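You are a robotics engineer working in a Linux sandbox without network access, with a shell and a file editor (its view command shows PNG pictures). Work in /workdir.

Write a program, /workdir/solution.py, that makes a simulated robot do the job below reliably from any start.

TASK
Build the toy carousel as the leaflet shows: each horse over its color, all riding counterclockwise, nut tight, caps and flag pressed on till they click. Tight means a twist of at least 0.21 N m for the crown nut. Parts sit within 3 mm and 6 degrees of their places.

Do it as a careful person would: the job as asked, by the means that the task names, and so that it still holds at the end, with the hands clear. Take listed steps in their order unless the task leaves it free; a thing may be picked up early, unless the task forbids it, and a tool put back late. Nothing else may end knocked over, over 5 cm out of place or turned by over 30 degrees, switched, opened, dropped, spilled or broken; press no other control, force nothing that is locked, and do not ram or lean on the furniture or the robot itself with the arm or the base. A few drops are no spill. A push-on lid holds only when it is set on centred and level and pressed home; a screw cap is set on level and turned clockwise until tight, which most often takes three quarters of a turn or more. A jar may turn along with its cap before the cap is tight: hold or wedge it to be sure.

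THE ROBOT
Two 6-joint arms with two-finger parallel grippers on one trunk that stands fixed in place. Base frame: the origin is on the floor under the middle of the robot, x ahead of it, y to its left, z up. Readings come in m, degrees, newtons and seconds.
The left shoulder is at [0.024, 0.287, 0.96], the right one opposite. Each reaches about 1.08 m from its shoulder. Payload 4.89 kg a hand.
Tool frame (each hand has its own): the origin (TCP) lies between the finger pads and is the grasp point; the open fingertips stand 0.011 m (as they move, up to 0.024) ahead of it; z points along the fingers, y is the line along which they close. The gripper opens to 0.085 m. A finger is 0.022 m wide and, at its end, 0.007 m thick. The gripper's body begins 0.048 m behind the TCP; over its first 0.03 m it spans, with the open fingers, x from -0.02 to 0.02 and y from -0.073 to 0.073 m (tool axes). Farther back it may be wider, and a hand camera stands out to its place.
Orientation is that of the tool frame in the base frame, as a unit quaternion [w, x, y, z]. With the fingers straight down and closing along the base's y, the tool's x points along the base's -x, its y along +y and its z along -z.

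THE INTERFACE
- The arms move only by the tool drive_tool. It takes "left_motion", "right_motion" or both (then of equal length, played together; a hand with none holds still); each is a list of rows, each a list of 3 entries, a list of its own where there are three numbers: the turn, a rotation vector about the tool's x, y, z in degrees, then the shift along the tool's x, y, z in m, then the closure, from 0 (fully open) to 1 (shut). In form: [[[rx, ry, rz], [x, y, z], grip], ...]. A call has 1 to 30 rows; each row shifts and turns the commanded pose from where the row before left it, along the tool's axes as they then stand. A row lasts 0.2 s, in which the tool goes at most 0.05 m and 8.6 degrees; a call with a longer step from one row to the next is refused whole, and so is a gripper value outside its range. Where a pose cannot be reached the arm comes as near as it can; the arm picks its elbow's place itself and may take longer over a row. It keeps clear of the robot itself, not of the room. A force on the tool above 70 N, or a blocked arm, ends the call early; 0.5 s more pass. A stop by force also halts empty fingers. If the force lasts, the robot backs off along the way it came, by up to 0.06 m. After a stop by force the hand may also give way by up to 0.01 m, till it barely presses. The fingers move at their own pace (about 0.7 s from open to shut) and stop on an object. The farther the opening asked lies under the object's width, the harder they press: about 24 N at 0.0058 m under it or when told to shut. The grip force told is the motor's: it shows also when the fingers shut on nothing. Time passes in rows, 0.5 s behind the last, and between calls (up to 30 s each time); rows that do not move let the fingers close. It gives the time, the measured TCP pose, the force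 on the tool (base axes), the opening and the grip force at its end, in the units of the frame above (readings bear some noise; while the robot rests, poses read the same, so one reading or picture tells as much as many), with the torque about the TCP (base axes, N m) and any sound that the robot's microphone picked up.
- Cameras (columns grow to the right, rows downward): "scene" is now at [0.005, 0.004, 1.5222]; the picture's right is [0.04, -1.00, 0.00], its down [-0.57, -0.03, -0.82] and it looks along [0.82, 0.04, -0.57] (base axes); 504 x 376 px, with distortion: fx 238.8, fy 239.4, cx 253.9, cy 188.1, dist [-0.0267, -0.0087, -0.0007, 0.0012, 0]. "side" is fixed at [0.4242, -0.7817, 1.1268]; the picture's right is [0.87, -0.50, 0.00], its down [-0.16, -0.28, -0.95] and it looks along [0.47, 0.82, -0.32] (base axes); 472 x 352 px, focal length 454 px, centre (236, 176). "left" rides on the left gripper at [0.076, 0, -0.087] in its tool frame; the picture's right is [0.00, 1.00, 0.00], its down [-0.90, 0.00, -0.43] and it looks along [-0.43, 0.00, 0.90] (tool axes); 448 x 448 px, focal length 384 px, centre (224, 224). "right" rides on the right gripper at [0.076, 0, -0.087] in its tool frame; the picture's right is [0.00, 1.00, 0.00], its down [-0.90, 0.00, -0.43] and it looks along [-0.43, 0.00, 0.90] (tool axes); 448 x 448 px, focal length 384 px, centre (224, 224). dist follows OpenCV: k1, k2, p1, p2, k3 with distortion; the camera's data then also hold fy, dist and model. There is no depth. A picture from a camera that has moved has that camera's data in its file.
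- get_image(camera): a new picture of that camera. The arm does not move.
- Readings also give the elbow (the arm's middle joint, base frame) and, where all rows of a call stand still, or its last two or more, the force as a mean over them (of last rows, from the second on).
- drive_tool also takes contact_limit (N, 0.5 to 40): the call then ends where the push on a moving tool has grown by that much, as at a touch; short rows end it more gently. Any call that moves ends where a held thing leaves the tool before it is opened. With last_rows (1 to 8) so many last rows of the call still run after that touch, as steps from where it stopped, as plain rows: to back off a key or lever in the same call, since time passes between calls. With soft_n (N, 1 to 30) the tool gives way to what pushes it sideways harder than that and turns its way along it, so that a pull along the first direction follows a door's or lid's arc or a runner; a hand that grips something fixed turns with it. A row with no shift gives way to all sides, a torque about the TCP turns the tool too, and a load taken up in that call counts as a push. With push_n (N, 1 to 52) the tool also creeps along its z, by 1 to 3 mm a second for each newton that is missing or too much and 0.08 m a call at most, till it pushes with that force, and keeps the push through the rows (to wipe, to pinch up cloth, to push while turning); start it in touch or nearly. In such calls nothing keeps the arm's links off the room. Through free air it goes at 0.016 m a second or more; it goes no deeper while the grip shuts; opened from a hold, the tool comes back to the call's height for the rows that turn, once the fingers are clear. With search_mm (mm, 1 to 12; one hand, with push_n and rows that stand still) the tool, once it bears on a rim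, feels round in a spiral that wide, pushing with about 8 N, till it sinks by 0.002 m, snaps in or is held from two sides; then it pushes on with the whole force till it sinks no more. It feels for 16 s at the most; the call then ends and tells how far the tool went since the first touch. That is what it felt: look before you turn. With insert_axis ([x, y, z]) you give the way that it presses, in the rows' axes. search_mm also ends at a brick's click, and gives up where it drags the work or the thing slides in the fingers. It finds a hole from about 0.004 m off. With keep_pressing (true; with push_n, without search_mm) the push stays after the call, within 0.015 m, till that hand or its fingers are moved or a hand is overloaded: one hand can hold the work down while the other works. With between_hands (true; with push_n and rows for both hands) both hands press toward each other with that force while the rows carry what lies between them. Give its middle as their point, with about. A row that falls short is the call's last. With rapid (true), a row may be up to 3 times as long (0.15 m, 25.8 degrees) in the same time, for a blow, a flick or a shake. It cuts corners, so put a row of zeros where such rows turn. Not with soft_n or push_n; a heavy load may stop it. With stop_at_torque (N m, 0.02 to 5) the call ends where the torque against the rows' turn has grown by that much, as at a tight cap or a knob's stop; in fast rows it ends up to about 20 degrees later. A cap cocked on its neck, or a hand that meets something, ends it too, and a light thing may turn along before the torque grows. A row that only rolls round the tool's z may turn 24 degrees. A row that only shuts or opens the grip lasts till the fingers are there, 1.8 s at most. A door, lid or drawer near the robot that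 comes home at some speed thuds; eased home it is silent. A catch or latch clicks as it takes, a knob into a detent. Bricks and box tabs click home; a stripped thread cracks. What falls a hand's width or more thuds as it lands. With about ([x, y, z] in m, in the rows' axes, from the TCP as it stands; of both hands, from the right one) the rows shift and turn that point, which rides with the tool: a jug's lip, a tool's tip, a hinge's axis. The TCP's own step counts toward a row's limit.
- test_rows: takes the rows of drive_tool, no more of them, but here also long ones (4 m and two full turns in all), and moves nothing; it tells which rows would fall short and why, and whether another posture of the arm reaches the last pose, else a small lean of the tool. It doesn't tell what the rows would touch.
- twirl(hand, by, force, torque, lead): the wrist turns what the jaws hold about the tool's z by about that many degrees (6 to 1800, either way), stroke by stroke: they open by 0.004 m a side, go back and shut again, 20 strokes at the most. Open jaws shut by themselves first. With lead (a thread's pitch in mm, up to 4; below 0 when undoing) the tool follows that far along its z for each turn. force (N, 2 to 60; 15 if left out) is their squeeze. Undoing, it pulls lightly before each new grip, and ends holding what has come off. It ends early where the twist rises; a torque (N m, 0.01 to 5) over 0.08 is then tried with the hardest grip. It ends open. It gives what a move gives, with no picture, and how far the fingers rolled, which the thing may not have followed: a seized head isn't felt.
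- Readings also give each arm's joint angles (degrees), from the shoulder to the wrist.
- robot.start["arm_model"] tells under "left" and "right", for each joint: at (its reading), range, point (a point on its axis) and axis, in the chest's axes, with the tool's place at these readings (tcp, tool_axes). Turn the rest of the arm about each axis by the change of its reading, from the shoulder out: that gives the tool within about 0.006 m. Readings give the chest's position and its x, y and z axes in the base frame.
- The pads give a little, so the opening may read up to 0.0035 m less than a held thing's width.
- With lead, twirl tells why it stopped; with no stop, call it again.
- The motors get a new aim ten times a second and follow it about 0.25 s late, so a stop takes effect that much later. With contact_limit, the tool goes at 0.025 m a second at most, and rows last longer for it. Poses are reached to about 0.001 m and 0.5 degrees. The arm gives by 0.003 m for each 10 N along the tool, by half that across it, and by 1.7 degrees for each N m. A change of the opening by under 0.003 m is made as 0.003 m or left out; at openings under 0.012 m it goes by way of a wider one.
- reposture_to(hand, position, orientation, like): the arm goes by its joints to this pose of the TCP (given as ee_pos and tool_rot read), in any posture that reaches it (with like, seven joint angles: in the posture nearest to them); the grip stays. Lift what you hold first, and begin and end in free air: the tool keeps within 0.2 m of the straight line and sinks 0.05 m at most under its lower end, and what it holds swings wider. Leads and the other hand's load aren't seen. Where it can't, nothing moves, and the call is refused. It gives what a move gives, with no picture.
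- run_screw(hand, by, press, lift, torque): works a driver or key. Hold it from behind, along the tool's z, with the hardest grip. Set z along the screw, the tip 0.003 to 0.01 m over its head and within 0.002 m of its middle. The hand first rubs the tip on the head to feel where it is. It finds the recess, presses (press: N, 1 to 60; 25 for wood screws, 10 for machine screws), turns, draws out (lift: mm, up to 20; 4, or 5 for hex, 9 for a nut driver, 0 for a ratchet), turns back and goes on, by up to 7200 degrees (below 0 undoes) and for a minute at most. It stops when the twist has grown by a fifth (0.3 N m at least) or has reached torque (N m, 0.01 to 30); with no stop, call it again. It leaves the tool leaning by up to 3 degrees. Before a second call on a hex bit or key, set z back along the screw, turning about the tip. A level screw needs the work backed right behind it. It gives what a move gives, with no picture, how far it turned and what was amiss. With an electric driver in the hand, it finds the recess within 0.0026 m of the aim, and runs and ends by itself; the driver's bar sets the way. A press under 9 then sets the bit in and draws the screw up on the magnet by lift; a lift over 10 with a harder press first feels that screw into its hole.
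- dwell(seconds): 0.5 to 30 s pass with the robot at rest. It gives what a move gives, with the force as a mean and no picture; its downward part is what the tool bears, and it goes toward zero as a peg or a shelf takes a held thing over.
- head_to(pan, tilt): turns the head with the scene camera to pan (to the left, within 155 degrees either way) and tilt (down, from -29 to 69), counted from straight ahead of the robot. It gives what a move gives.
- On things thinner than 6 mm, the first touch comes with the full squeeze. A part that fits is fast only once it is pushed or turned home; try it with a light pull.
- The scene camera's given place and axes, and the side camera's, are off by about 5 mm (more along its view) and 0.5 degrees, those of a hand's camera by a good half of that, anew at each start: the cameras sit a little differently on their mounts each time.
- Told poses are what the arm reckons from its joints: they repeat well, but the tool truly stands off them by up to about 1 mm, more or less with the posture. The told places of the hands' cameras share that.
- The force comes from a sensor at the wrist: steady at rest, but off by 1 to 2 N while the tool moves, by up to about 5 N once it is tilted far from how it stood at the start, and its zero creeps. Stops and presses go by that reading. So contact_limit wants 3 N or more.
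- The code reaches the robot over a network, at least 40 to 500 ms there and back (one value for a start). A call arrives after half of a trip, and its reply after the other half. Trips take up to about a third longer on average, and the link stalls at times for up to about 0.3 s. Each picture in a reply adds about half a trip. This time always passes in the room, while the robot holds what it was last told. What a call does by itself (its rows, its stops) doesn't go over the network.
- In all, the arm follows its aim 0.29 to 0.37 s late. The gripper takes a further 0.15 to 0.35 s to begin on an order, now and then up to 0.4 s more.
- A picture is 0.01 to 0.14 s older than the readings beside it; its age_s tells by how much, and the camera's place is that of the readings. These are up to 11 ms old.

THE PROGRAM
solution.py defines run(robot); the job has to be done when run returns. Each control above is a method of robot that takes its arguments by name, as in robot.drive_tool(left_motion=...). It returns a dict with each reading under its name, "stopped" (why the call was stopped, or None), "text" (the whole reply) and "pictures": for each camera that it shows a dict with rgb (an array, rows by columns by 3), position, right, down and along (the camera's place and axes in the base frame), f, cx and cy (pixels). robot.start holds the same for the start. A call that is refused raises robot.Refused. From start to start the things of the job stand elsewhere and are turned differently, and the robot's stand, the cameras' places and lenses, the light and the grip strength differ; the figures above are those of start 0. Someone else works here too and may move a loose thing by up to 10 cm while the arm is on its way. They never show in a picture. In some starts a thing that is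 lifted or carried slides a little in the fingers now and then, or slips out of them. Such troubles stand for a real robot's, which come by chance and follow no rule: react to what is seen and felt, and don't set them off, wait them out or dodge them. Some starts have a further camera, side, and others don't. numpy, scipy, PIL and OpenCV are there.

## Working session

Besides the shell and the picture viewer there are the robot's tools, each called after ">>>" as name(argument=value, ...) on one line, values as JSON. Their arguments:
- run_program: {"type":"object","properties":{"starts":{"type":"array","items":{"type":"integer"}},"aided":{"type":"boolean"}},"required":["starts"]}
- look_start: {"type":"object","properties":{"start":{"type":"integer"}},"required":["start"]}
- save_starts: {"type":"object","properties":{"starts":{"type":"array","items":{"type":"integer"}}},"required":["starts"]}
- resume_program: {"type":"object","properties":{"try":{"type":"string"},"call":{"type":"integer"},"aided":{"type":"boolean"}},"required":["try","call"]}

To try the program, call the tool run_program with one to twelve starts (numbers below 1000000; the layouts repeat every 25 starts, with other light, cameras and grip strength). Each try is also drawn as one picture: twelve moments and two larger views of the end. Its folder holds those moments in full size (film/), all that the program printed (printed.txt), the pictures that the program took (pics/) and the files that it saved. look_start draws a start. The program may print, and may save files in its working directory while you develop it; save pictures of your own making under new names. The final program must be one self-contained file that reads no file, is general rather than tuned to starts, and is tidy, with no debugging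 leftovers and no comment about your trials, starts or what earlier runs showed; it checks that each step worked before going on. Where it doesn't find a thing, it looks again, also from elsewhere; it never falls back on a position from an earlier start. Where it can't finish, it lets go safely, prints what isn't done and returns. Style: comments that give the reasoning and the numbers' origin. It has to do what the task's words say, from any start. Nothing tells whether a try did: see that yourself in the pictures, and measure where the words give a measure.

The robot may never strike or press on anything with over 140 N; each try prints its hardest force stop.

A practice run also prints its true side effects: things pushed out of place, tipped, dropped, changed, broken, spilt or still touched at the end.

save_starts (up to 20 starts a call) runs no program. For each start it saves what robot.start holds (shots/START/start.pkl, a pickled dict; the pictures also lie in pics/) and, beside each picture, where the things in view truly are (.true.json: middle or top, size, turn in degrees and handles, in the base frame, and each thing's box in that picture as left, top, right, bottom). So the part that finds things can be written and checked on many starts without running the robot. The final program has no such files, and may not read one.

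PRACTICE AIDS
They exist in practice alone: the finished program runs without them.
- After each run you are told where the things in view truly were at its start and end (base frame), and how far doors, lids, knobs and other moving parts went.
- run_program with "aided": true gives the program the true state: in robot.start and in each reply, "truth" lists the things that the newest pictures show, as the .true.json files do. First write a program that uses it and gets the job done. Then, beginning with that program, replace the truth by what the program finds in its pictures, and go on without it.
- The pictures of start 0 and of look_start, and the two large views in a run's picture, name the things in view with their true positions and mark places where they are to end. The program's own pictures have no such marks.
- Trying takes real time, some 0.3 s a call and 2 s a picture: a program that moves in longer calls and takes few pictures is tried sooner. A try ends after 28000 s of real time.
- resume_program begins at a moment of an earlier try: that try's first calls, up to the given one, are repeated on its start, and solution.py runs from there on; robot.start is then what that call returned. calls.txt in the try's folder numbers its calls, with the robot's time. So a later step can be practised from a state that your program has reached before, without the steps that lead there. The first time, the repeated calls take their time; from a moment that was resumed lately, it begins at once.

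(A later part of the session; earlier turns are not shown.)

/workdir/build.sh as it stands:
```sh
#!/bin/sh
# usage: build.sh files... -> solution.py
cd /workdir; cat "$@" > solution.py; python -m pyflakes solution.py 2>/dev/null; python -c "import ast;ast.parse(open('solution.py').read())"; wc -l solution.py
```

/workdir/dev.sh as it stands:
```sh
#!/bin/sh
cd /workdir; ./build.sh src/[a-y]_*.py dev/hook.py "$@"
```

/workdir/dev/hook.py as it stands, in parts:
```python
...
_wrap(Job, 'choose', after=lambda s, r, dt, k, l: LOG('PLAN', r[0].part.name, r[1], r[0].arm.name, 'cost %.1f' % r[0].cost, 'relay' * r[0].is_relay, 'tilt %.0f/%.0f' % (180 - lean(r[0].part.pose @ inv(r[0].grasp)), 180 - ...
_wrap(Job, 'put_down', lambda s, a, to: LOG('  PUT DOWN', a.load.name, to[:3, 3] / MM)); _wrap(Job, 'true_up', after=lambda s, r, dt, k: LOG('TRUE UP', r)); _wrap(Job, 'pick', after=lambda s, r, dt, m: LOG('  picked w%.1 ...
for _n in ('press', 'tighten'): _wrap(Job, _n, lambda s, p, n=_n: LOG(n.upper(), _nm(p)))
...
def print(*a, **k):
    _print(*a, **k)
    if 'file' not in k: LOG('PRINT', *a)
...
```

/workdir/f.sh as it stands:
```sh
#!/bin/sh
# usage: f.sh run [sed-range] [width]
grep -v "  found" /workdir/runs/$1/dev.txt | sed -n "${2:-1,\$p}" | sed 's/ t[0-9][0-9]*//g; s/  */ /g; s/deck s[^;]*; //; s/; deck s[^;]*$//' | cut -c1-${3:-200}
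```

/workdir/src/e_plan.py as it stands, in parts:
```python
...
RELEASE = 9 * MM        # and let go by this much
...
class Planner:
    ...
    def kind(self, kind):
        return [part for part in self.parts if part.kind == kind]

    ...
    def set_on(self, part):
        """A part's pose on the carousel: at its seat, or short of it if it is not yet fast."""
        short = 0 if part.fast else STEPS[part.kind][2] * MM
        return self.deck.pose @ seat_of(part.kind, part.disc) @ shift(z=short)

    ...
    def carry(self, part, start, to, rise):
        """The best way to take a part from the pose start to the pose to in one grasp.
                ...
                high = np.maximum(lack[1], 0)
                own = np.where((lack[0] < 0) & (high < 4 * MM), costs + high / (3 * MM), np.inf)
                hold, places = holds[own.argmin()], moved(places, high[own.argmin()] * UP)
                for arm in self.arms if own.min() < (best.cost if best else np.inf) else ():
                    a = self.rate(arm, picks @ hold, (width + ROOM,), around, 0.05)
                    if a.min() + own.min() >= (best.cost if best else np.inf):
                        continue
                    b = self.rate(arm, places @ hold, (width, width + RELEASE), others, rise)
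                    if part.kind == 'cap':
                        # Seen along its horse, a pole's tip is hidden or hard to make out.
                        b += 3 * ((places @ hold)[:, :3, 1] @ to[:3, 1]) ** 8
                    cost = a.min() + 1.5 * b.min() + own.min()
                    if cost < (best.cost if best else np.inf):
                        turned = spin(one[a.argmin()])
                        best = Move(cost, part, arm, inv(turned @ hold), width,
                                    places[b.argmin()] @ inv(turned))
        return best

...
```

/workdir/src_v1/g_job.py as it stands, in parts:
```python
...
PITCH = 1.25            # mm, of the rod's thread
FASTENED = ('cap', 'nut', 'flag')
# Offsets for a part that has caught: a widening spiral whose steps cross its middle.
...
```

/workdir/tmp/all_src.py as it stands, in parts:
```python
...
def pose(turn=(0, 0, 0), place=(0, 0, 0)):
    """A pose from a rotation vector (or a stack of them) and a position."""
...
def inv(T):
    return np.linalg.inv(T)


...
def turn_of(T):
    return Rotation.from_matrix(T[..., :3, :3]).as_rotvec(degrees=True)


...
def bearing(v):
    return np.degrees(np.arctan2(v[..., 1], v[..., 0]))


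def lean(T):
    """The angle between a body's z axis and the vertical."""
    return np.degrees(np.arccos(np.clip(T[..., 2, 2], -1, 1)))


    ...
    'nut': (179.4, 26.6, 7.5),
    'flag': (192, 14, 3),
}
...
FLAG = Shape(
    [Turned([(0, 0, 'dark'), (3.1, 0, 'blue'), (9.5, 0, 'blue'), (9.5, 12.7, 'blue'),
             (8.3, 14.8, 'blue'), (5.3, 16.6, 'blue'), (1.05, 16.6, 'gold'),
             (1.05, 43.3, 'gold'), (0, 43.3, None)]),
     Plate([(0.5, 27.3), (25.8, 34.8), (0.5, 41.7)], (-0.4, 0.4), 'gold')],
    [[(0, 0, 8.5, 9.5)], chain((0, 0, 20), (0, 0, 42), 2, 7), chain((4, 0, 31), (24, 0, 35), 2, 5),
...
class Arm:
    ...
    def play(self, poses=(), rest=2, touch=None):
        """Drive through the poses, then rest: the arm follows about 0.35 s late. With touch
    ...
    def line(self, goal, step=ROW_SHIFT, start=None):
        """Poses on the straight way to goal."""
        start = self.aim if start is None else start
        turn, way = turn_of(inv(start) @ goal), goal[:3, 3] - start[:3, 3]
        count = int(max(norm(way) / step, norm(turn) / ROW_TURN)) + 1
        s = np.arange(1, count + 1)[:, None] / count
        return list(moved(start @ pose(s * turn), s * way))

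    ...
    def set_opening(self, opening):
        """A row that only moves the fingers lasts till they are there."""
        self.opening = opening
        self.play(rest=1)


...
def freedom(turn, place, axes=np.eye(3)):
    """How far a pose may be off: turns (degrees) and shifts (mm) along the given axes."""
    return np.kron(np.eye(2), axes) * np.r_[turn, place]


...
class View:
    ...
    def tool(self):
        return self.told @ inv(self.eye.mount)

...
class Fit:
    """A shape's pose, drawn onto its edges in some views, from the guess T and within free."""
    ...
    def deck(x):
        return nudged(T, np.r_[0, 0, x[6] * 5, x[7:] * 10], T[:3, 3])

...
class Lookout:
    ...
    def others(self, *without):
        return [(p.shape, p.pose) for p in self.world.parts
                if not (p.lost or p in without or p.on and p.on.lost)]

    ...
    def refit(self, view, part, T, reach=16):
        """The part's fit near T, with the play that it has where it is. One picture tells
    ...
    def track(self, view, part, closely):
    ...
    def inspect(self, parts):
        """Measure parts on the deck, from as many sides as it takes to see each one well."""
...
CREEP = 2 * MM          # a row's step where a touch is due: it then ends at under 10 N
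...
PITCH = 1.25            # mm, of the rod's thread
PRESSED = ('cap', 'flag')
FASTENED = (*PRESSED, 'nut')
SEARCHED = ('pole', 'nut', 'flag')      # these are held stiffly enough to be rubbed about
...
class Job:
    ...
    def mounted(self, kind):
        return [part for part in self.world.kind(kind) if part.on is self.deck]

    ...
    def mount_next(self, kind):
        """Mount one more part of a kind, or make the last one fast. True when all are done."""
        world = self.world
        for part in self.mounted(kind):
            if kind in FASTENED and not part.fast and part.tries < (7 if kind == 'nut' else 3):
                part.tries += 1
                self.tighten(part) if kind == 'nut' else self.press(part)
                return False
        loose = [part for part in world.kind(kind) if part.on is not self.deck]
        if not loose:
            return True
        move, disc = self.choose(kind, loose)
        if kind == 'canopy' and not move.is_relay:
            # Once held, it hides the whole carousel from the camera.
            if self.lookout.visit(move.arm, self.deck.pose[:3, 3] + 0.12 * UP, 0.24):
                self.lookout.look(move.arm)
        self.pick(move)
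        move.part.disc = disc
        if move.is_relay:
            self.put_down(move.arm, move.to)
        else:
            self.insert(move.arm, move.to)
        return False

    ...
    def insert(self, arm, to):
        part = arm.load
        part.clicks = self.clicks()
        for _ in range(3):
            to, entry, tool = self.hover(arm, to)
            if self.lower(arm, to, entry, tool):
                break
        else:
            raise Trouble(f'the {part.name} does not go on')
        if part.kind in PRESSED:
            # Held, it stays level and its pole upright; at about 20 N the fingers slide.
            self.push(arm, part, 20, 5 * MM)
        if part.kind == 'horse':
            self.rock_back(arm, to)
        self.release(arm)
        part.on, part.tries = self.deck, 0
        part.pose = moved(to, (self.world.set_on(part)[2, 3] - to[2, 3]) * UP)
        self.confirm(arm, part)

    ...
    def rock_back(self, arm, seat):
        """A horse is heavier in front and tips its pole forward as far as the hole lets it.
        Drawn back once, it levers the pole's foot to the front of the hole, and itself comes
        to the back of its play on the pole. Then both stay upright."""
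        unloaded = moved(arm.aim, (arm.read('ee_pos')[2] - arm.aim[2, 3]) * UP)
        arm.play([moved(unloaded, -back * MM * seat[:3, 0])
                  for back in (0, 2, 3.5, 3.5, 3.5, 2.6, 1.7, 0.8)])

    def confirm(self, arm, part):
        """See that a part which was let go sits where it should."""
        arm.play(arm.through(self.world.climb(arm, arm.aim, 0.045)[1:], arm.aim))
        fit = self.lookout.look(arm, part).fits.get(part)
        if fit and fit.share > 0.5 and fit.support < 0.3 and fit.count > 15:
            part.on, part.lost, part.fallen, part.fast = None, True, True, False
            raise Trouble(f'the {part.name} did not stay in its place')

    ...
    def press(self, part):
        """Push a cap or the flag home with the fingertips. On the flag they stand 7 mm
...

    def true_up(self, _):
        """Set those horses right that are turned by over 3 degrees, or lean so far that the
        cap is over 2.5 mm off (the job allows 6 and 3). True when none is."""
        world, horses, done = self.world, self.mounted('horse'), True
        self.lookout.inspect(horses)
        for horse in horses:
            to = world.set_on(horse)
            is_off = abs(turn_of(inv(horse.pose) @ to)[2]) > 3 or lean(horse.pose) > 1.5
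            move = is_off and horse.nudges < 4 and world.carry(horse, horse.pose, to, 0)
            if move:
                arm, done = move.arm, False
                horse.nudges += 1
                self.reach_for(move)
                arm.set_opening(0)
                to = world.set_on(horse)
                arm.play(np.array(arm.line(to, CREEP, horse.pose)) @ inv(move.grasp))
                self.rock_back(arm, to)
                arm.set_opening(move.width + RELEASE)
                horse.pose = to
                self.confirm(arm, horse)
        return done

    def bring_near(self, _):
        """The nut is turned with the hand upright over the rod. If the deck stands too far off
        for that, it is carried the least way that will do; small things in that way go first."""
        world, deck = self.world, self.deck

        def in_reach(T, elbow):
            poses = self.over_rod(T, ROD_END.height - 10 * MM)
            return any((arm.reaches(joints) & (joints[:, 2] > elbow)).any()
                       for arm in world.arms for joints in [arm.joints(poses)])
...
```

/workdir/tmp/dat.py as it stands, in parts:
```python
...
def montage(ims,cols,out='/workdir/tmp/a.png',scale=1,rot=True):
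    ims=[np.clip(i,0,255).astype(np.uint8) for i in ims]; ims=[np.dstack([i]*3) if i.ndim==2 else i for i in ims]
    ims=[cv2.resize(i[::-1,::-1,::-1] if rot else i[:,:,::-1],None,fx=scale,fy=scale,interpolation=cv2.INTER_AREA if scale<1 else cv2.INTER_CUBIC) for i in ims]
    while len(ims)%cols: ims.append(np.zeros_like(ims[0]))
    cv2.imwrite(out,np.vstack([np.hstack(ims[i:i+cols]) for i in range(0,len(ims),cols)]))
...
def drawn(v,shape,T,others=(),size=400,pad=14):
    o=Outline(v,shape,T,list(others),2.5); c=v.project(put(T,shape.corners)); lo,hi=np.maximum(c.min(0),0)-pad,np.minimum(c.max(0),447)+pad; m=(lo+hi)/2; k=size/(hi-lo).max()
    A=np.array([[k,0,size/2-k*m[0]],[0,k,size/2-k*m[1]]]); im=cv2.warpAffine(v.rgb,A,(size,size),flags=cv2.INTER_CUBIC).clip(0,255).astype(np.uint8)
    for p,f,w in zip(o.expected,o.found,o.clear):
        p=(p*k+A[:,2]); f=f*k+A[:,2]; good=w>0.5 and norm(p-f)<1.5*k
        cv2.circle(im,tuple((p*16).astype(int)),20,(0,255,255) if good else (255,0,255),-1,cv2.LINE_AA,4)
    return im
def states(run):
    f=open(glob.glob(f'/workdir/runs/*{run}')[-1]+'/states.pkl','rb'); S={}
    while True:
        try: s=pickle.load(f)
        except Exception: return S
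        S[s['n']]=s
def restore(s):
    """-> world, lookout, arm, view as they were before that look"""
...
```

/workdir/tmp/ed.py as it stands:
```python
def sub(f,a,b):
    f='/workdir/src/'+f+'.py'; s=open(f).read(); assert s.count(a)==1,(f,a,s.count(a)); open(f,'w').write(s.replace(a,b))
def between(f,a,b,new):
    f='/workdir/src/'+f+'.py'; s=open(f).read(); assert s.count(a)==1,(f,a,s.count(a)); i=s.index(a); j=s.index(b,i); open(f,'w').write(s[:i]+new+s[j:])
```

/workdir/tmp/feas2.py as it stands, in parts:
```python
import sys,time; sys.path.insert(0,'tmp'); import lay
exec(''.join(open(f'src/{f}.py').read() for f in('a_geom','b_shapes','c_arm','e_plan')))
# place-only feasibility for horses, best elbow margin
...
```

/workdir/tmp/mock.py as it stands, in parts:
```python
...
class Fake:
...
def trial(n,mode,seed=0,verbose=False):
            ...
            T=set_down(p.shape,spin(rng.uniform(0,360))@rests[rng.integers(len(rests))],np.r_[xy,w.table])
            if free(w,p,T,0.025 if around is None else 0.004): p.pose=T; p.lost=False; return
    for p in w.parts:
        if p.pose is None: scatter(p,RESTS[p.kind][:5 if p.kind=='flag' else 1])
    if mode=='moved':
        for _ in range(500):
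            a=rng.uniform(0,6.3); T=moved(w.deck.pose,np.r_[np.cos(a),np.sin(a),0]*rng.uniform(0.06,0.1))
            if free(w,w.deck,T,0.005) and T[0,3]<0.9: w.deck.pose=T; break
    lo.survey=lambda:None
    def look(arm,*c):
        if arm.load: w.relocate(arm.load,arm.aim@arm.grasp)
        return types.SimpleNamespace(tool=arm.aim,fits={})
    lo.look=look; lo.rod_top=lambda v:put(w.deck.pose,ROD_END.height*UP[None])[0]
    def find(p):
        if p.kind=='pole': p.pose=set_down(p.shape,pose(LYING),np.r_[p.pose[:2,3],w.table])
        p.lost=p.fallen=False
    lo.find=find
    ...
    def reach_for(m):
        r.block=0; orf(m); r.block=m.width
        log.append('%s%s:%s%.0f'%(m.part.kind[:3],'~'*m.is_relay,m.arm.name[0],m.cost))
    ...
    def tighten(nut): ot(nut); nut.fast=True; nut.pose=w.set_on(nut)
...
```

```bash
cd /workdir; ./f.sh 015_start27 '1,$p' 220
```

```text
 0.0 PLAN flag None right cost 18.1 relay tilt 38/52 3.2s
1118.2 look#1 r c4 0.2s flag s0.97 h1.00 n148 d[ 2.8 -0.2 -3.5] l90.4
1124.6 picked w18.5
1124.6 PUT DOWN flag [667.1 4.1 742.1]
1134.3 look#2 r c10 0.1s *flag s0.93 h0.84 n129 d[0.9 0.4 0.5] l0.6
1138.9 touch z 763.8 F [ 1.4 4.3 -1.2]
1140.3 PLAN flag None left cost 5.4 tilt 0/0 0.2s
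1151.6 look#3 l c17 0.2s flag s0.96 h1.00 n115 d[-5.1 4.3 0.2] l0.2
1153.5 look#4 l c19 0.2s flag s0.94 h1.00 n109 d[ 0.1 -0.1 0. ] l0.2
1159.7 picked w20.0
1167.7 look#5 l c25 0.3s *flag s0.93 h0.91 n137 d[-0.3 -0.8 -0.7] l0.5 ; canopy s0.98 h0.79 n90 d[-0.8 -0.2 0. ] l0.0 E[-1.2 -0.3 -0.7]
1167.7 rod [0. 0. 0.]
1174.3 down4 touch h 5.9 xy-entry [1. 1.1] xy-seat [1. 1.1] F [ 1.3 -0.6 0.8]
1175.7 down6 touch h 5.8 xy-entry [1. 1.2] xy-seat [1. 1.2] F [ 1.3 -0.2 1.3]
1180.1 wiggle h 5.7 F [ 1.2 -0.2 4.1]
1181.6 down8 touch h 5.7 xy-entry [1. 1.1] xy-seat [1. 1.1] F [ 0.8 -0.2 1.2]
1186.0 wiggle h 5.7 F [ 1.7 -0.1 3.9]
1187.6 down10 touch h 5.7 xy-entry [1.3 1. ] xy-seat [1.3 1. ] F [ 1.2 -0.3 2.1]
1192.0 wiggle h 5.7 F [1. 0.3 3.9]
1193.7 down10 touch h 5.7 xy-entry [1.6 1. ] xy-seat [1.6 1. ] F [0.6 0.1 1.5]
1198.2 wiggle h 5.7 F [ 0.6 -0.9 4.1]
1200.0 down12 touch h 5.7 xy-entry [1.6 1.2] xy-seat [1.6 1.2] F [ 0. -0.9 1.8]
1204.6 wiggle h 5.6 F [ 0.4 -0.6 4.1]
1206.7 down12 free h 5.4 xy-entry [2. 1.4] xy-seat [2. 1.4] F [-0.4 0.1 14.7]
1208.2 push z 963.8 F [-0.8 0.1 18.1]
1209.8 push z 961.7 F [ 0.3 -0.1 17.9]
1211.4 push z 958.5 F [-0.6 0.2 17.8]
1214.8 look#6 l c44 1.3s canopy s1.00 h0.82 n96 d[-0. 0.3 0.1] l0.0 E[-1.3 0. -0.6] ; flag s0.78 h1.00 n130 d[-0.2 -0.8 0.1] l0.0
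1214.8 PRESS flag
1224.5 look#7 l c48 1.3s canopy s0.90 h0.85 n104 d[ 0.9 -0.4 -0.3] l0.0 E[-0.4 -0.4 -0.9] ; flag s0.77 h0.99 n89 d[ 1.4 -4.2 -0.3] l0.0
1229.9 touch z 977.0 F [0.8 0.1 1.7]
1231.5 push z 976.8 F [0.7 0.3 4. ]
1233.2 push z 976.5 F [-3.1 0.9 8.5]
1234.8 push z 976.5 F [-3.8 1. 12.1]
1236.4 push z 976.4 F [-4.4 1.4 15.4]
1237.9 push z 976.3 F [-4.7 1.4 18.7]
1239.6 push z 976.2 F [-5.1 1.6 22.1]
1241.1 | 57 drive_tool heard: snap
1241.1 push z 975.1 F [-6.6 1.8 25.5]
1242.7 look#8 l c59 1.3s canopy s0.91 h0.78 n101 d[ 0.1 -0.2 -0.2] l0.0 E[-0.3 -0.7 -1.1] ; flag s0.87 h1.00 n110 d[-15.6 5. -0.2] l0.0
1249.5 END cpu 11
```

View /workdir/runs/015_start27/film.png

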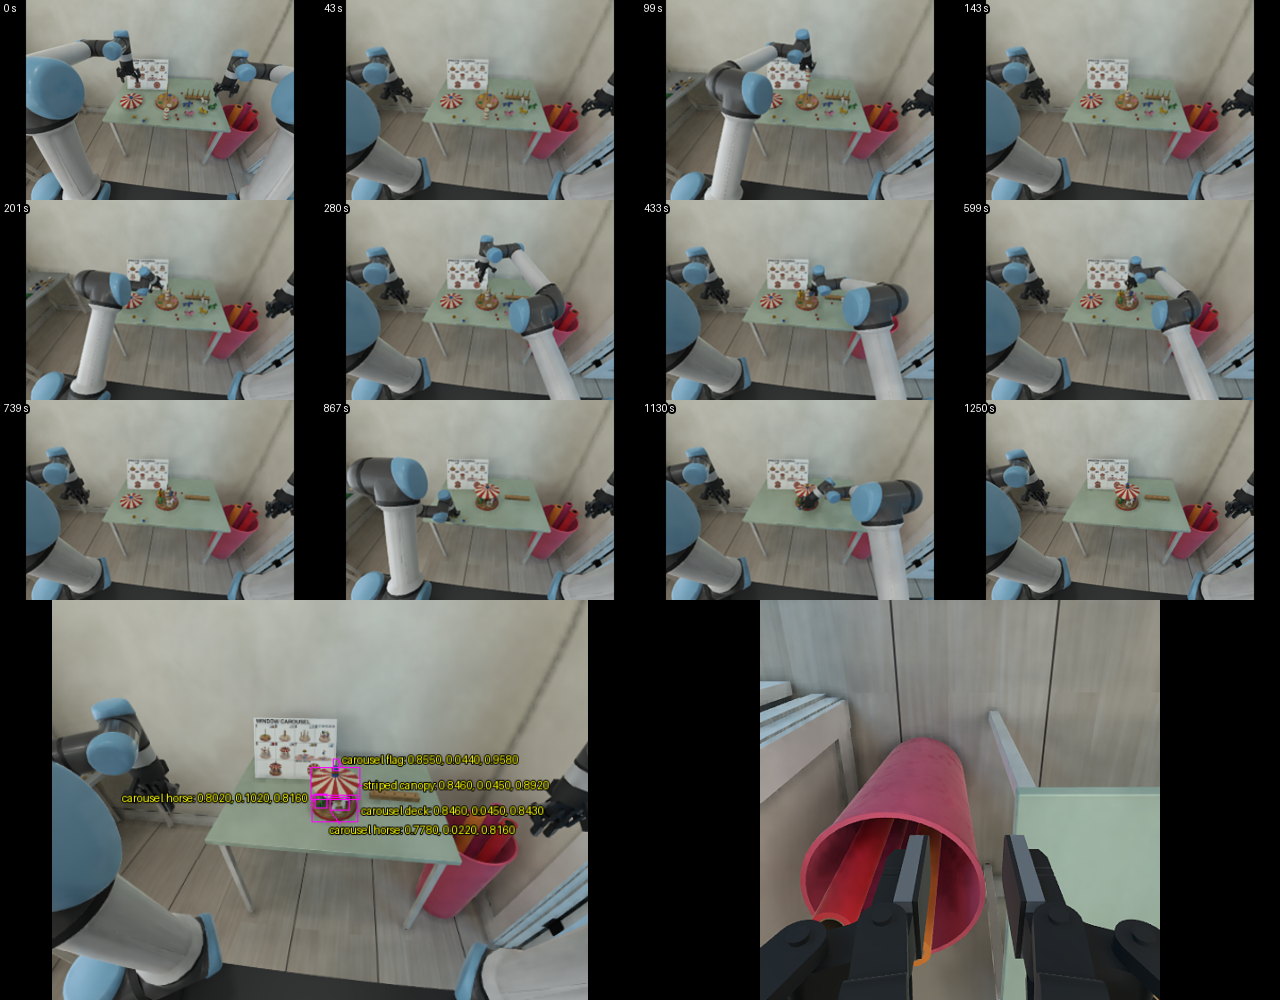

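```bash
cd /workdir/tmp; python - <<'E'
from ed import *
sub('b_shapes',"'flag': (192, 14, 3),","'flag': (196.3, 9.7, 2),")
E
cat > q3.py <<'E'
from dat import *
S=states('015_start27'); ims=[]
for n in (3,4,5,6,7,8):
    w,lo,arm,v=restore(S[n]); f=w.kind('flag')[0]; f.fast=n==8
    if f.on: f.pose=w.set_on(f)
    if arm.load:
        T=v.tool@arm.grasp; fit=Fit([v],FLAG,T,lo.others(f),freedom((1,1,10),(1,1,1)),16)
    else:
        lo.track(v,w.canopy,True); T=f.pose; fit=lo.refit(v,f,T)
    print(n,'deck %.1f before %.1f fit %.1f sup %.2f'%(bearing(w.deck.pose[:2,0]),bearing(T[:2,0]),bearing(fit.pose[:2,0]),fit.support),'tool %.1f'%bearing(v.tool[:2,0]),fit.pose[:3,3]*1e3,[(a['yaw'],a['centre']) for a in S[n]['truth'] if 'flag' in a['name']])
    ims.append(drawn(v,FLAG,fit.pose,size=250,pad=20))
montage(ims,6)
E
OMP_NUM_THREADS=1 python q3.py
```

```text
Traceback (most recent call last):
  File "/workdir/tmp/q3.py", line 9, in <module>
    lo.track(v,w.canopy,True); T=f.pose; fit=lo.refit(v,f,T)
    ~~~~~~~~^^^^^^^^^^^^^^^^^
  File "/workdir/tmp/all_src.py", line 1370, in track
    fit = view.fits[part] = self.refit(view, part, part.pose, 16 if closely else 10)
          ^^^^^^^^^
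AttributeError: 'View' object has no attribute 'fits'
```

View /workdir/tmp/a.png

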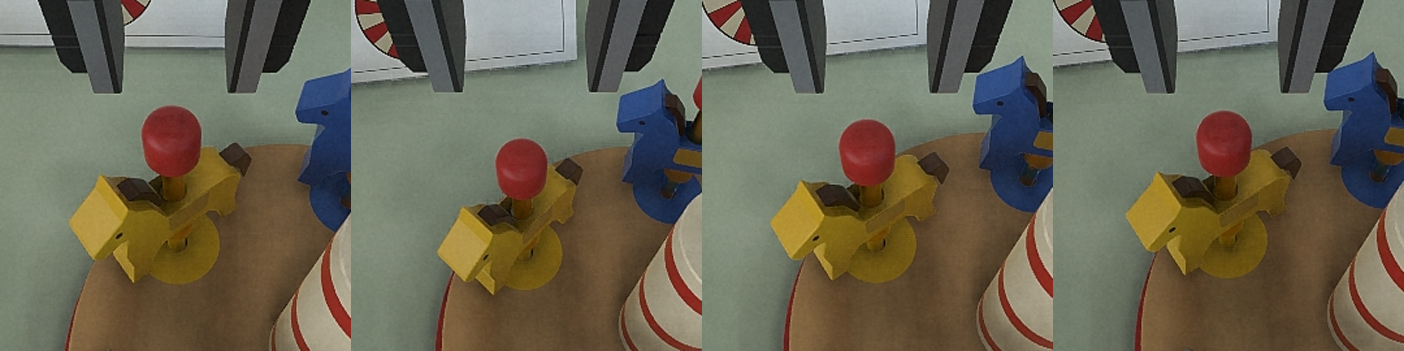

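```bash
cd /workdir/tmp; sed -i 's/lo.track(v,w.canopy,True);/v.fits={}; v.shows(w.canopy) and lo.track(v,w.canopy,True);/' q3.py; OMP_NUM_THREADS=1 python q3.py
```

```text
3 deck 0.7 before -174.6 fit 170.0 sup 0.96 tool -149.7 [662.11   6.52 739.69] []
4 deck 0.7 before 170.0 fit 170.3 sup 0.94 tool -165.1 [662.22   6.43 739.69] []
5 deck 0.7 before 0.8 fit 0.7 sup 0.96 tool 25.8 [844.39  45.58 974.22] []
6 deck 0.7 before 0.7 fit -5.4 sup 0.89 tool 25.9 [845.79  45.6  938.01] []
7 deck 0.7 before 0.7 fit -4.8 sup 0.95 tool 173.1 [845.37  44.45 937.7 ] []
8 deck 0.7 before 0.7 fit -5.3 sup 0.93 tool 173.1 [845.86  44.27 935.46] []
```

View /workdir/tmp/a.png

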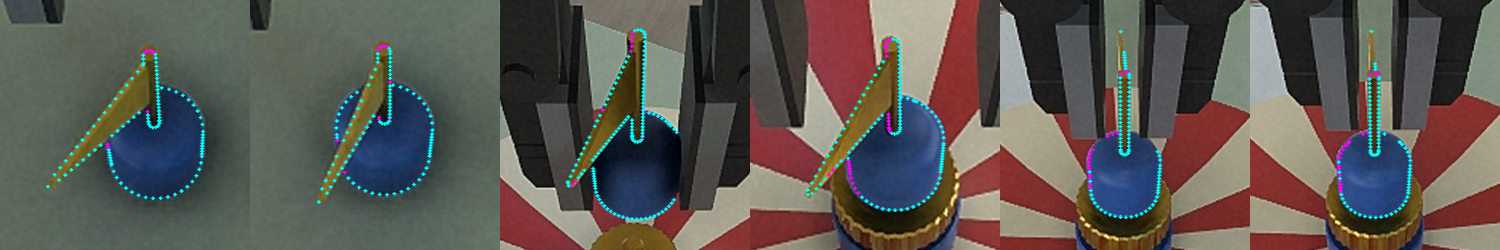

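```bash
cd /workdir/tmp; python - <<'E'
from ed import *
between('g_job',"    def true_up(self","    def bring_near",'''    def true_up(self, _):
        """Look the horses over while they can still be got at. True if all stood right."""
        self.lookout.inspect(self.mounted('horse'))
        return not any([self.set_right(horse) for horse in self.mounted('horse')])

    def set_right(self, part):
        """Take a mounted part anew if it is turned by over 3 degrees, or leans so far that a
        cap on it is over 2.5 mm off (the job allows 6 and 3). Tells whether it did."""
        world, to = self.world, self.world.set_on(part)
        is_off = abs(turn_of(inv(part.pose) @ to)[2]) > 3 or lean(part.pose) > 1.5
        move = is_off and part.nudges < 4 and world.carry(part, part.pose, to, 0)
        if not move:
            return False
        part.nudges += 1
        self.reach_for(move)
        arm, to = move.arm, world.set_on(part)
        arm.set_opening(0)
        arm.play(np.array(arm.line(to, CREEP, part.pose)) @ inv(move.grasp))
        if part.kind == 'horse':
            self.rock_back(arm, to)
        arm.set_opening(move.width + RELEASE)
        part.pose = to
        self.confirm(arm, part)
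        return True

''')
sub('g_job',"""                part.tries += 1
                self.tighten(part) if kind == 'nut' else self.press(part)
                return False""","""                if kind != 'flag' or not self.set_right(part):
                    part.tries += 1
                    (self.tighten if kind == 'nut' else self.press)(part)
                return False""")
sub('g_job',"""        if part.kind in PRESSED:
            # Held""","""        if part.kind == 'cap':
            # Held""")
sub('g_job',"""PRESSED = ('cap', 'flag')
FASTENED = (*PRESSED, 'nut')""","""FASTENED = ('cap', 'nut', 'flag')""")
E
cd ..; sed -i "s/_wrap(Job, 'true_up', after=lambda s, r, dt, k: LOG('TRUE UP', r));/_wrap(Job, 'true_up', after=lambda s, r, dt, k: LOG('TRUE UP', r)); _wrap(Job, 'set_right', after=lambda s, r, dt, p: r and LOG('SET RIGHT', _nm(p)));/" dev/hook.py; ./dev.sh; cd tmp; sed -i 's/    lo.survey=lambda:None/    lo.survey=lambda:None; lo.inspect=lambda p:None/' mock.py; export OMP_NUM_THREADS=1; nohup sh -c 'for k in pole horse cap column nut flag canopy; do python mock.py drop:$k 0 12; done' > m0.txt 2>&1 &
```

```text
2137 solution.py
```

>>> run_program(starts=[25,26,30,31,32,33], aided=true)

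```text
start 25: the program ran to its end; ended at 1276 s after 474 calls; force stops 0; side effects: none; picture: runs/016_start25/film.png
truly, at the start (base frame, m): carousel deck middle [0.801, 0.078, 0.843], turned -92.0 degrees; center column middle [0.646, 0.474, 0.792], turned -134.0 degrees; horse pole middle [0.914, -0.098, 0.799], turned -175.0 degrees; carousel horse middle [0.68, -0.13, 0.772], turned -66.0 degrees; horse pole middle [0.918, -0.146, 0.799], turned -175.0 degrees; carousel horse middle [0.732, -0.097, 0.772], turned -91.0 degrees; horse pole middle [0.922, -0.194, 0.799], turned -175.0 degrees; carousel horse middle [0.636, -0.227, 0.772], turned 95.0 degrees; horse pole middle [0.926, -0.241, 0.799], turned -175.0 degrees; carousel horse middle [0.806, -0.315, 0.772], turned -94.0 degrees; horse pole middle [0.93, -0.289, 0.799], turned -175.0 degrees; carousel horse middle [0.851, -0.123, 0.772], turned 117.0 degrees; striped canopy middle [0.877, 0.377, 0.768], turned 86.0 degrees; pole cap middle [0.733, -0.265, 0.748], turned -81.0 degrees; pole cap middle [1.055, -0.149, 0.748], turned 108.0 degrees; pole cap middle [0.746, -0.224, 0.748], turned -113.0 degrees
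truly, at the end (base frame, m): carousel deck middle [0.801, 0.077, 0.843], turned -92.0 degrees; center column middle [0.802, 0.078, 0.822], turned -173.0 degrees; carousel horse middle [0.729, 0.08, 0.816], turned -91.0 degrees; carousel horse middle [0.777, 0.009, 0.816], turned -20.0 degrees; carousel horse middle [0.859, 0.034, 0.816], turned 52.0 degrees; horse pole middle [0.777, 0.01, 0.804], turned -160.0 degrees; horse pole middle [0.729, 0.08, 0.804], turned -153.0 degrees; carousel horse middle [0.781, 0.146, 0.816], turned -164.0 degrees; striped canopy middle [0.801, 0.077, 0.892], turned 63.0 degrees; pole cap middle [0.777, 0.01, 0.857], turned 111.0 degrees; crown nut middle [0.801, 0.077, 0.926], turned 71.0 degrees; carousel flag middle [0.801, 0.069, 0.958], turned -94.0 degrees

start 26: the program ran to its end; ended at 1270 s after 485 calls; force stops 0; side effects: none; picture: runs/016_start26/film.png
truly, at the start (base frame, m): carousel deck middle [0.785, 0.063, 0.843], turned 97.0 degrees; center column middle [0.626, 0.147, 0.792], turned 76.0 degrees; horse pole middle [0.938, -0.179, 0.799], turned 170.0 degrees; carousel horse middle [0.703, -0.122, 0.772], turned -104.0 degrees; horse pole middle [0.93, -0.226, 0.799], turned 170.0 degrees; carousel horse middle [0.949, -0.082, 0.772], turned -89.0 degrees; horse pole middle [0.921, -0.273, 0.799], turned 170.0 degrees; carousel horse middle [0.759, -0.214, 0.772], turned 67.0 degrees; horse pole middle [0.913, -0.32, 0.799], turned 170.0 degrees; carousel horse middle [0.841, -0.35, 0.772], turned -75.0 degrees; horse pole middle [0.905, -0.368, 0.799], turned 170.0 degrees; carousel horse middle [0.854, -0.205, 0.772], turned 86.0 degrees; striped canopy middle [0.858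, 0.371, 0.768], turned -88.0 degrees; pole cap middle [0.998, -0.191, 0.748], turned -93.0 degrees; pole cap middle [0.751, -0.107, 0.748], turned 102.0 degrees; pole cap middle [0.807, -0.28, 0.748], turned 58.0 degrees
truly, at the end (base frame, m): carousel deck middle [0.783, 0.065, 0.843], turned 98.0 degrees; center column middle [0.783, 0.065, 0.822], turned 77.0 degrees; carousel horse middle [0.855, 0.076, 0.816], turned 98.0 degrees; horse pole middle [0.732, 0.014, 0.804], turned -175.0 degrees; carousel horse middle [0.719, 0.098, 0.816], turned -117.0 degrees; horse pole middle [0.815, 0.0, 0.804], turned 175.0 degrees; carousel horse middle [0.732, 0.014, 0.816], turned -46.0 degrees; carousel horse middle [0.816, 0.0, 0.816], turned 26.0 degrees; striped canopy middle [0.783, 0.064, 0.892], turned -109.0 degrees; crown nut middle [0.783, 0.065, 0.926], turned -57.0 degrees; carousel flag middle [0.782, 0.073, 0.958], turned 98.0 degrees
Trouble: the green horse slipped out of the fingers
Trouble: the flag has to be taken in another way

start 30: the program ran to its end; ended at 1213 s after 500 calls; force stops 0; side effects: none; picture: runs/016_start30/film.png
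truly, at the start (base frame, m): carousel deck middle [0.824, -0.011, 0.843], turned 4.0 degrees; center column middle [0.645, 0.341, 0.792], turned 3.0 degrees; horse pole middle [0.957, -0.212, 0.799], turned -179.0 degrees; carousel horse middle [0.789, -0.235, 0.772], turned -109.0 degrees; horse pole middle [0.957, -0.26, 0.799], turned -179.0 degrees; carousel horse middle [0.905, -0.214, 0.772], turned -97.0 degrees; horse pole middle [0.958, -0.308, 0.799], turned -179.0 degrees; carousel horse middle [0.693, -0.231, 0.772], turned 112.0 degrees; horse pole middle [0.959, -0.356, 0.799], turned -179.0 degrees; carousel horse middle [0.722, -0.357, 0.772], turned -58.0 degrees; horse pole middle [0.96, -0.404, 0.799], turned -179.0 degrees; carousel horse middle [0.826, -0.342, 0.772], turned 74.0 degrees; striped canopy middle [0.835, 0.32, 0.768], turned -3.0 degrees; pole cap middle [0.67, -0.447, 0.748], turned -132.0 degrees; pole cap middle [0.677, -0.109, 0.748], turned 85.0 degrees; pole cap middle [0.65, -0.348, 0.748], turned -110.0 degrees
truly, at the end (base frame, m): carousel deck middle [0.824, -0.011, 0.843], turned 4.0 degrees; center column middle [0.823, -0.011, 0.822], turned -141.0 degrees; carousel horse middle [0.829, -0.083, 0.816], turned 5.0 degrees; horse pole middle [0.862, 0.05, 0.804], turned -141.0 degrees; carousel horse middle [0.894, -0.028, 0.816], turned 75.0 degrees; horse pole middle [0.829, -0.083, 0.804], turned -145.0 degrees; carousel horse middle [0.862, 0.05, 0.816], turned 148.0 degrees; horse pole middle [0.778, 0.044, 0.804], turned -151.0 degrees; carousel horse middle [0.778, 0.044, 0.816], turned -141.0 degrees; horse pole middle [0.757, -0.038, 0.804], turned -148.0 degrees; carousel horse middle [0.757, -0.038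, 0.816], turned -68.0 degrees; striped canopy middle [0.823, -0.011, 0.892], turned -29.0 degrees; crown nut middle [0.824, -0.011, 0.926], turned 148.0 degrees; carousel flag middle [0.832, -0.01, 0.958], turned 4.0 degrees
Trouble: the column slipped out of the fingers

start 31: the program ran to its end; ended at 169 s after 69 calls; force stops 0; side effects: none; picture: runs/016_start31/film.png
truly, at the start (base frame, m): carousel deck middle [0.834, -0.021, 0.843], turned -86.0 degrees; center column middle [0.665, 0.029, 0.792], turned -111.0 degrees; horse pole middle [0.911, -0.211, 0.799], turned 175.0 degrees; carousel horse middle [0.759, -0.239, 0.772], turned -125.0 degrees; horse pole middle [0.906, -0.258, 0.799], turned 175.0 degrees; carousel horse middle [0.835, -0.208, 0.772], turned -85.0 degrees; horse pole middle [0.902, -0.306, 0.799], turned 175.0 degrees; carousel horse middle [0.629, -0.267, 0.772], turned 95.0 degrees; horse pole middle [0.897, -0.354, 0.799], turned 175.0 degrees; carousel horse middle [0.817, -0.419, 0.772], turned -116.0 degrees; horse pole middle [0.893, -0.402, 0.799], turned 175.0 degrees; carousel horse middle [0.831, -0.324, 0.772], turned 97.0 degrees; striped canopy middle [0.848, 0.259, 0.768], turned -97.0 degrees; pole cap middle [0.685, -0.345, 0.748], turned 129.0 degrees; pole cap middle [0.625, -0.181, 0.748], turned -87.0 degrees; pole cap middle [1.102, -0.221, 0.748], turned -130.0 degrees
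truly, at the end (base frame, m): carousel deck middle [0.834, -0.021, 0.843], turned -86.0 degrees; center column middle [0.705, 0.022, 0.775], turned -122.0 degrees; horse pole middle [0.911, -0.211, 0.799], turned 175.0 degrees; carousel horse middle [0.759, -0.239, 0.772], turned -125.0 degrees; horse pole middle [0.906, -0.258, 0.799], turned 175.0 degrees; carousel horse middle [0.835, -0.208, 0.772], turned -85.0 degrees; horse pole middle [0.902, -0.306, 0.799], turned 175.0 degrees; carousel horse middle [0.629, -0.267, 0.772], turned 95.0 degrees; horse pole middle [0.897, -0.354, 0.799], turned 175.0 degrees; carousel horse middle [0.817, -0.419, 0.772], turned -116.0 degrees; horse pole middle [0.893, -0.402, 0.799], turned 175.0 degrees; carousel horse middle [0.831, -0.324, 0.772], turned 97.0 degrees; striped canopy middle [0.848, 0.259, 0.768], turned -97.0 degrees; pole cap middle [0.685, -0.345, 0.748], turned 129.0 degrees; pole cap middle [0.625, -0.181, 0.748], turned -87.0 degrees; pole cap middle [1.102, -0.221, 0.748], turned -130.0 degrees
Trouble: the column slipped out of the fingers
Trouble: no way was found to bring a column to its place
Trouble: no way was found to bring a column to its place
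Trouble: no way was found to bring a column to its place
Trouble: no way was found to bring a column to its place
Trouble: no way was found to bring a column to its place
Trouble: no way was found to bring a column to its place
Trouble: no way was found to bring a column to its place
Giving up: no way was found to bring a column to its place
Not done: column (1 of 1).
Not done: pole (5 of 5).
Not done: horse (5 of 5).
Not done: cap (5 of 5).
Not done: canopy (1 of 1).
Not done: nut (1 of 1).
Not done: flag (1 of 1).

start 32: the program ran to its end; ended at 1200 s after 484 calls; force stops 0; side effects: none; picture: runs/016_start32/film.png
truly, at the start (base frame, m): carousel deck middle [0.85, 0.014, 0.843], turned -78.0 degrees; center column middle [0.716, 0.188, 0.792], turned 111.0 degrees; horse pole middle [0.91, -0.206, 0.799], turned -150.0 degrees; carousel horse middle [0.705, -0.255, 0.772], turned -95.0 degrees; horse pole middle [0.934, -0.248, 0.799], turned -150.0 degrees; carousel horse middle [0.821, -0.197, 0.772], turned -64.0 degrees; horse pole middle [0.957, -0.29, 0.799], turned -150.0 degrees; carousel horse middle [0.761, -0.398, 0.772], turned 126.0 degrees; horse pole middle [0.981, -0.331, 0.799], turned -150.0 degrees; carousel horse middle [0.853, -0.416, 0.772], turned -85.0 degrees; horse pole middle [1.005, -0.373, 0.799], turned -150.0 degrees; carousel horse middle [0.77, -0.273, 0.772], turned 88.0 degrees; striped canopy middle [0.791, 0.359, 0.768], turned 166.0 degrees; pole cap middle [0.637, -0.345, 0.748], turned 79.0 degrees; pole cap middle [0.689, -0.185, 0.748], turned -67.0 degrees; pole cap middle [0.962, -0.439, 0.748], turned 41.0 degrees
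truly, at the end (base frame, m): carousel deck middle [0.842, 0.022, 0.843], turned -79.0 degrees; center column middle [0.841, 0.022, 0.822], turned 108.0 degrees; carousel horse middle [0.771, 0.008, 0.816], turned -79.0 degrees; carousel horse middle [0.833, -0.049, 0.816], turned -7.0 degrees; horse pole middle [0.806, 0.085, 0.804], turned -81.0 degrees; carousel horse middle [0.891, 0.075, 0.816], turned 139.0 degrees; horse pole middle [0.771, 0.008, 0.804], turned -128.0 degrees; carousel horse middle [0.806, 0.084, 0.816], turned -150.0 degrees; striped canopy middle [0.841, 0.022, 0.892], turned 142.0 degrees; crown nut middle [0.842, 0.022, 0.926], turned 127.0 degrees; carousel flag middle [0.843, 0.014, 0.958], turned -80.0 degrees

start 33: the program ran to its end; ended at 1196 s after 504 calls; force stops 0; side effects: none; picture: runs/016_start33/film.png
truly, at the start (base frame, m): carousel deck middle [0.815, 0.079, 0.843], turned 84.0 degrees; center column middle [0.629, 0.143, 0.792], turned 96.0 degrees; horse pole middle [0.895, -0.137, 0.799], turned -178.0 degrees; carousel horse middle [0.638, -0.101, 0.772], turned -113.0 degrees; horse pole middle [0.896, -0.185, 0.799], turned -178.0 degrees; carousel horse middle [0.777, -0.136, 0.772], turned -68.0 degrees; horse pole middle [0.898, -0.233, 0.799], turned -178.0 degrees; carousel horse middle [0.656, -0.254, 0.772], turned 66.0 degrees; horse pole middle [0.899, -0.281, 0.799], turned -178.0 degrees; carousel horse middle [0.729, -0.285, 0.772], turned -80.0 degrees; horse pole middle [0.901, -0.329, 0.799], turned -178.0 degrees; carousel horse middle [0.833, -0.248, 0.772], turned 111.0 degrees; striped canopy middle [0.871, 0.355, 0.768], turned 168.0 degrees; pole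 cap middle [0.606, -0.357, 0.748], turned 18.0 degrees; pole cap middle [0.932, -0.089, 0.748], turned -163.0 degrees; pole cap middle [0.713, -0.187, 0.748], turned -90.0 degrees
truly, at the end (base frame, m): carousel deck middle [0.815, 0.079, 0.843], turned 84.0 degrees; center column middle [0.814, 0.08, 0.822], turned 81.0 degrees; horse pole middle [0.753, 0.042, 0.804], turned -168.0 degrees; horse pole middle [0.83, 0.009, 0.804], turned -136.0 degrees; carousel horse middle [0.761, 0.127, 0.816], turned -132.0 degrees; carousel horse middle [0.753, 0.043, 0.816], turned -59.0 degrees; carousel horse middle [0.83, 0.008, 0.816], turned 13.0 degrees; striped canopy middle [0.815, 0.079, 0.892], turned 146.0 degrees; crown nut middle [0.815, 0.079, 0.926], turned 49.0 degrees; carousel flag middle [0.816, 0.087, 0.958], turned 83.0 degrees
Trouble: the carousel is not where it was
Trouble: the flag has to be taken in another way
```

```bash
cd /workdir; ls; wc -l src/*; cat tmp/m0.txt | tail -80; ps aux | grep python | head
```

```text
build.sh
dev
dev.sh
f.sh
pics
runs
shots
solution.py
src
src_v0
src_v1
src_v2
start0
tmp
   106 src/a_geom.py
   292 src/b_shapes.py
   211 src/c_arm.py
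   357 src/d_sight.py
   299 src/e_plan.py
   314 src/f_look.py
   485 src/g_job.py
  2064 total
5 0 FAIL deck [ 0.82 -0.01] -> [0. 0.] t535 cpu118 DROP(0.84,-0.16,l90,h2) pol~:r18 pol:l10 ['Trouble: no way was found to bring a flag to its place']
drop:pole 11 of 12
4 0 FAIL deck [ 0.84 -0.03] -> [0. 0.] t273 cpu119 hor~:r6 DROP(0.98,-0.09,l90,h-114) ['Trouble: no way was found to bring a horse to its place']
5 0 FAIL deck [ 0.82 -0.01] -> [0. 0.] t538 cpu118 DROP(0.87,-0.23,l90,h-88) hor~:r17 ['Trouble: no way was found to bring a flag to its place']
8 0 FAIL deck [0.81 0.08] -> [0. 0.] t257 cpu100 DROP(0.94,0.00,l90,h-73) ['Trouble: no way was found to bring a horse to its place']
drop:horse 9 of 12
5 0 FAIL deck [ 0.82 -0.01] -> [0. 0.] t500 cpu110 DROP(0.70,-0.12,l0,h2) ['Trouble: no way was found to bring a flag to its place']
agent     5003  0.0  0.1   5260  4164 ?        S    20:16   0:00 sh -c for k in pole horse cap column nut flag canopy; do python mock.py drop:$k 0 12; done
agent     5260  0.0  0.0   4320  2688 ?        S    20:46   0:00 grep python
```

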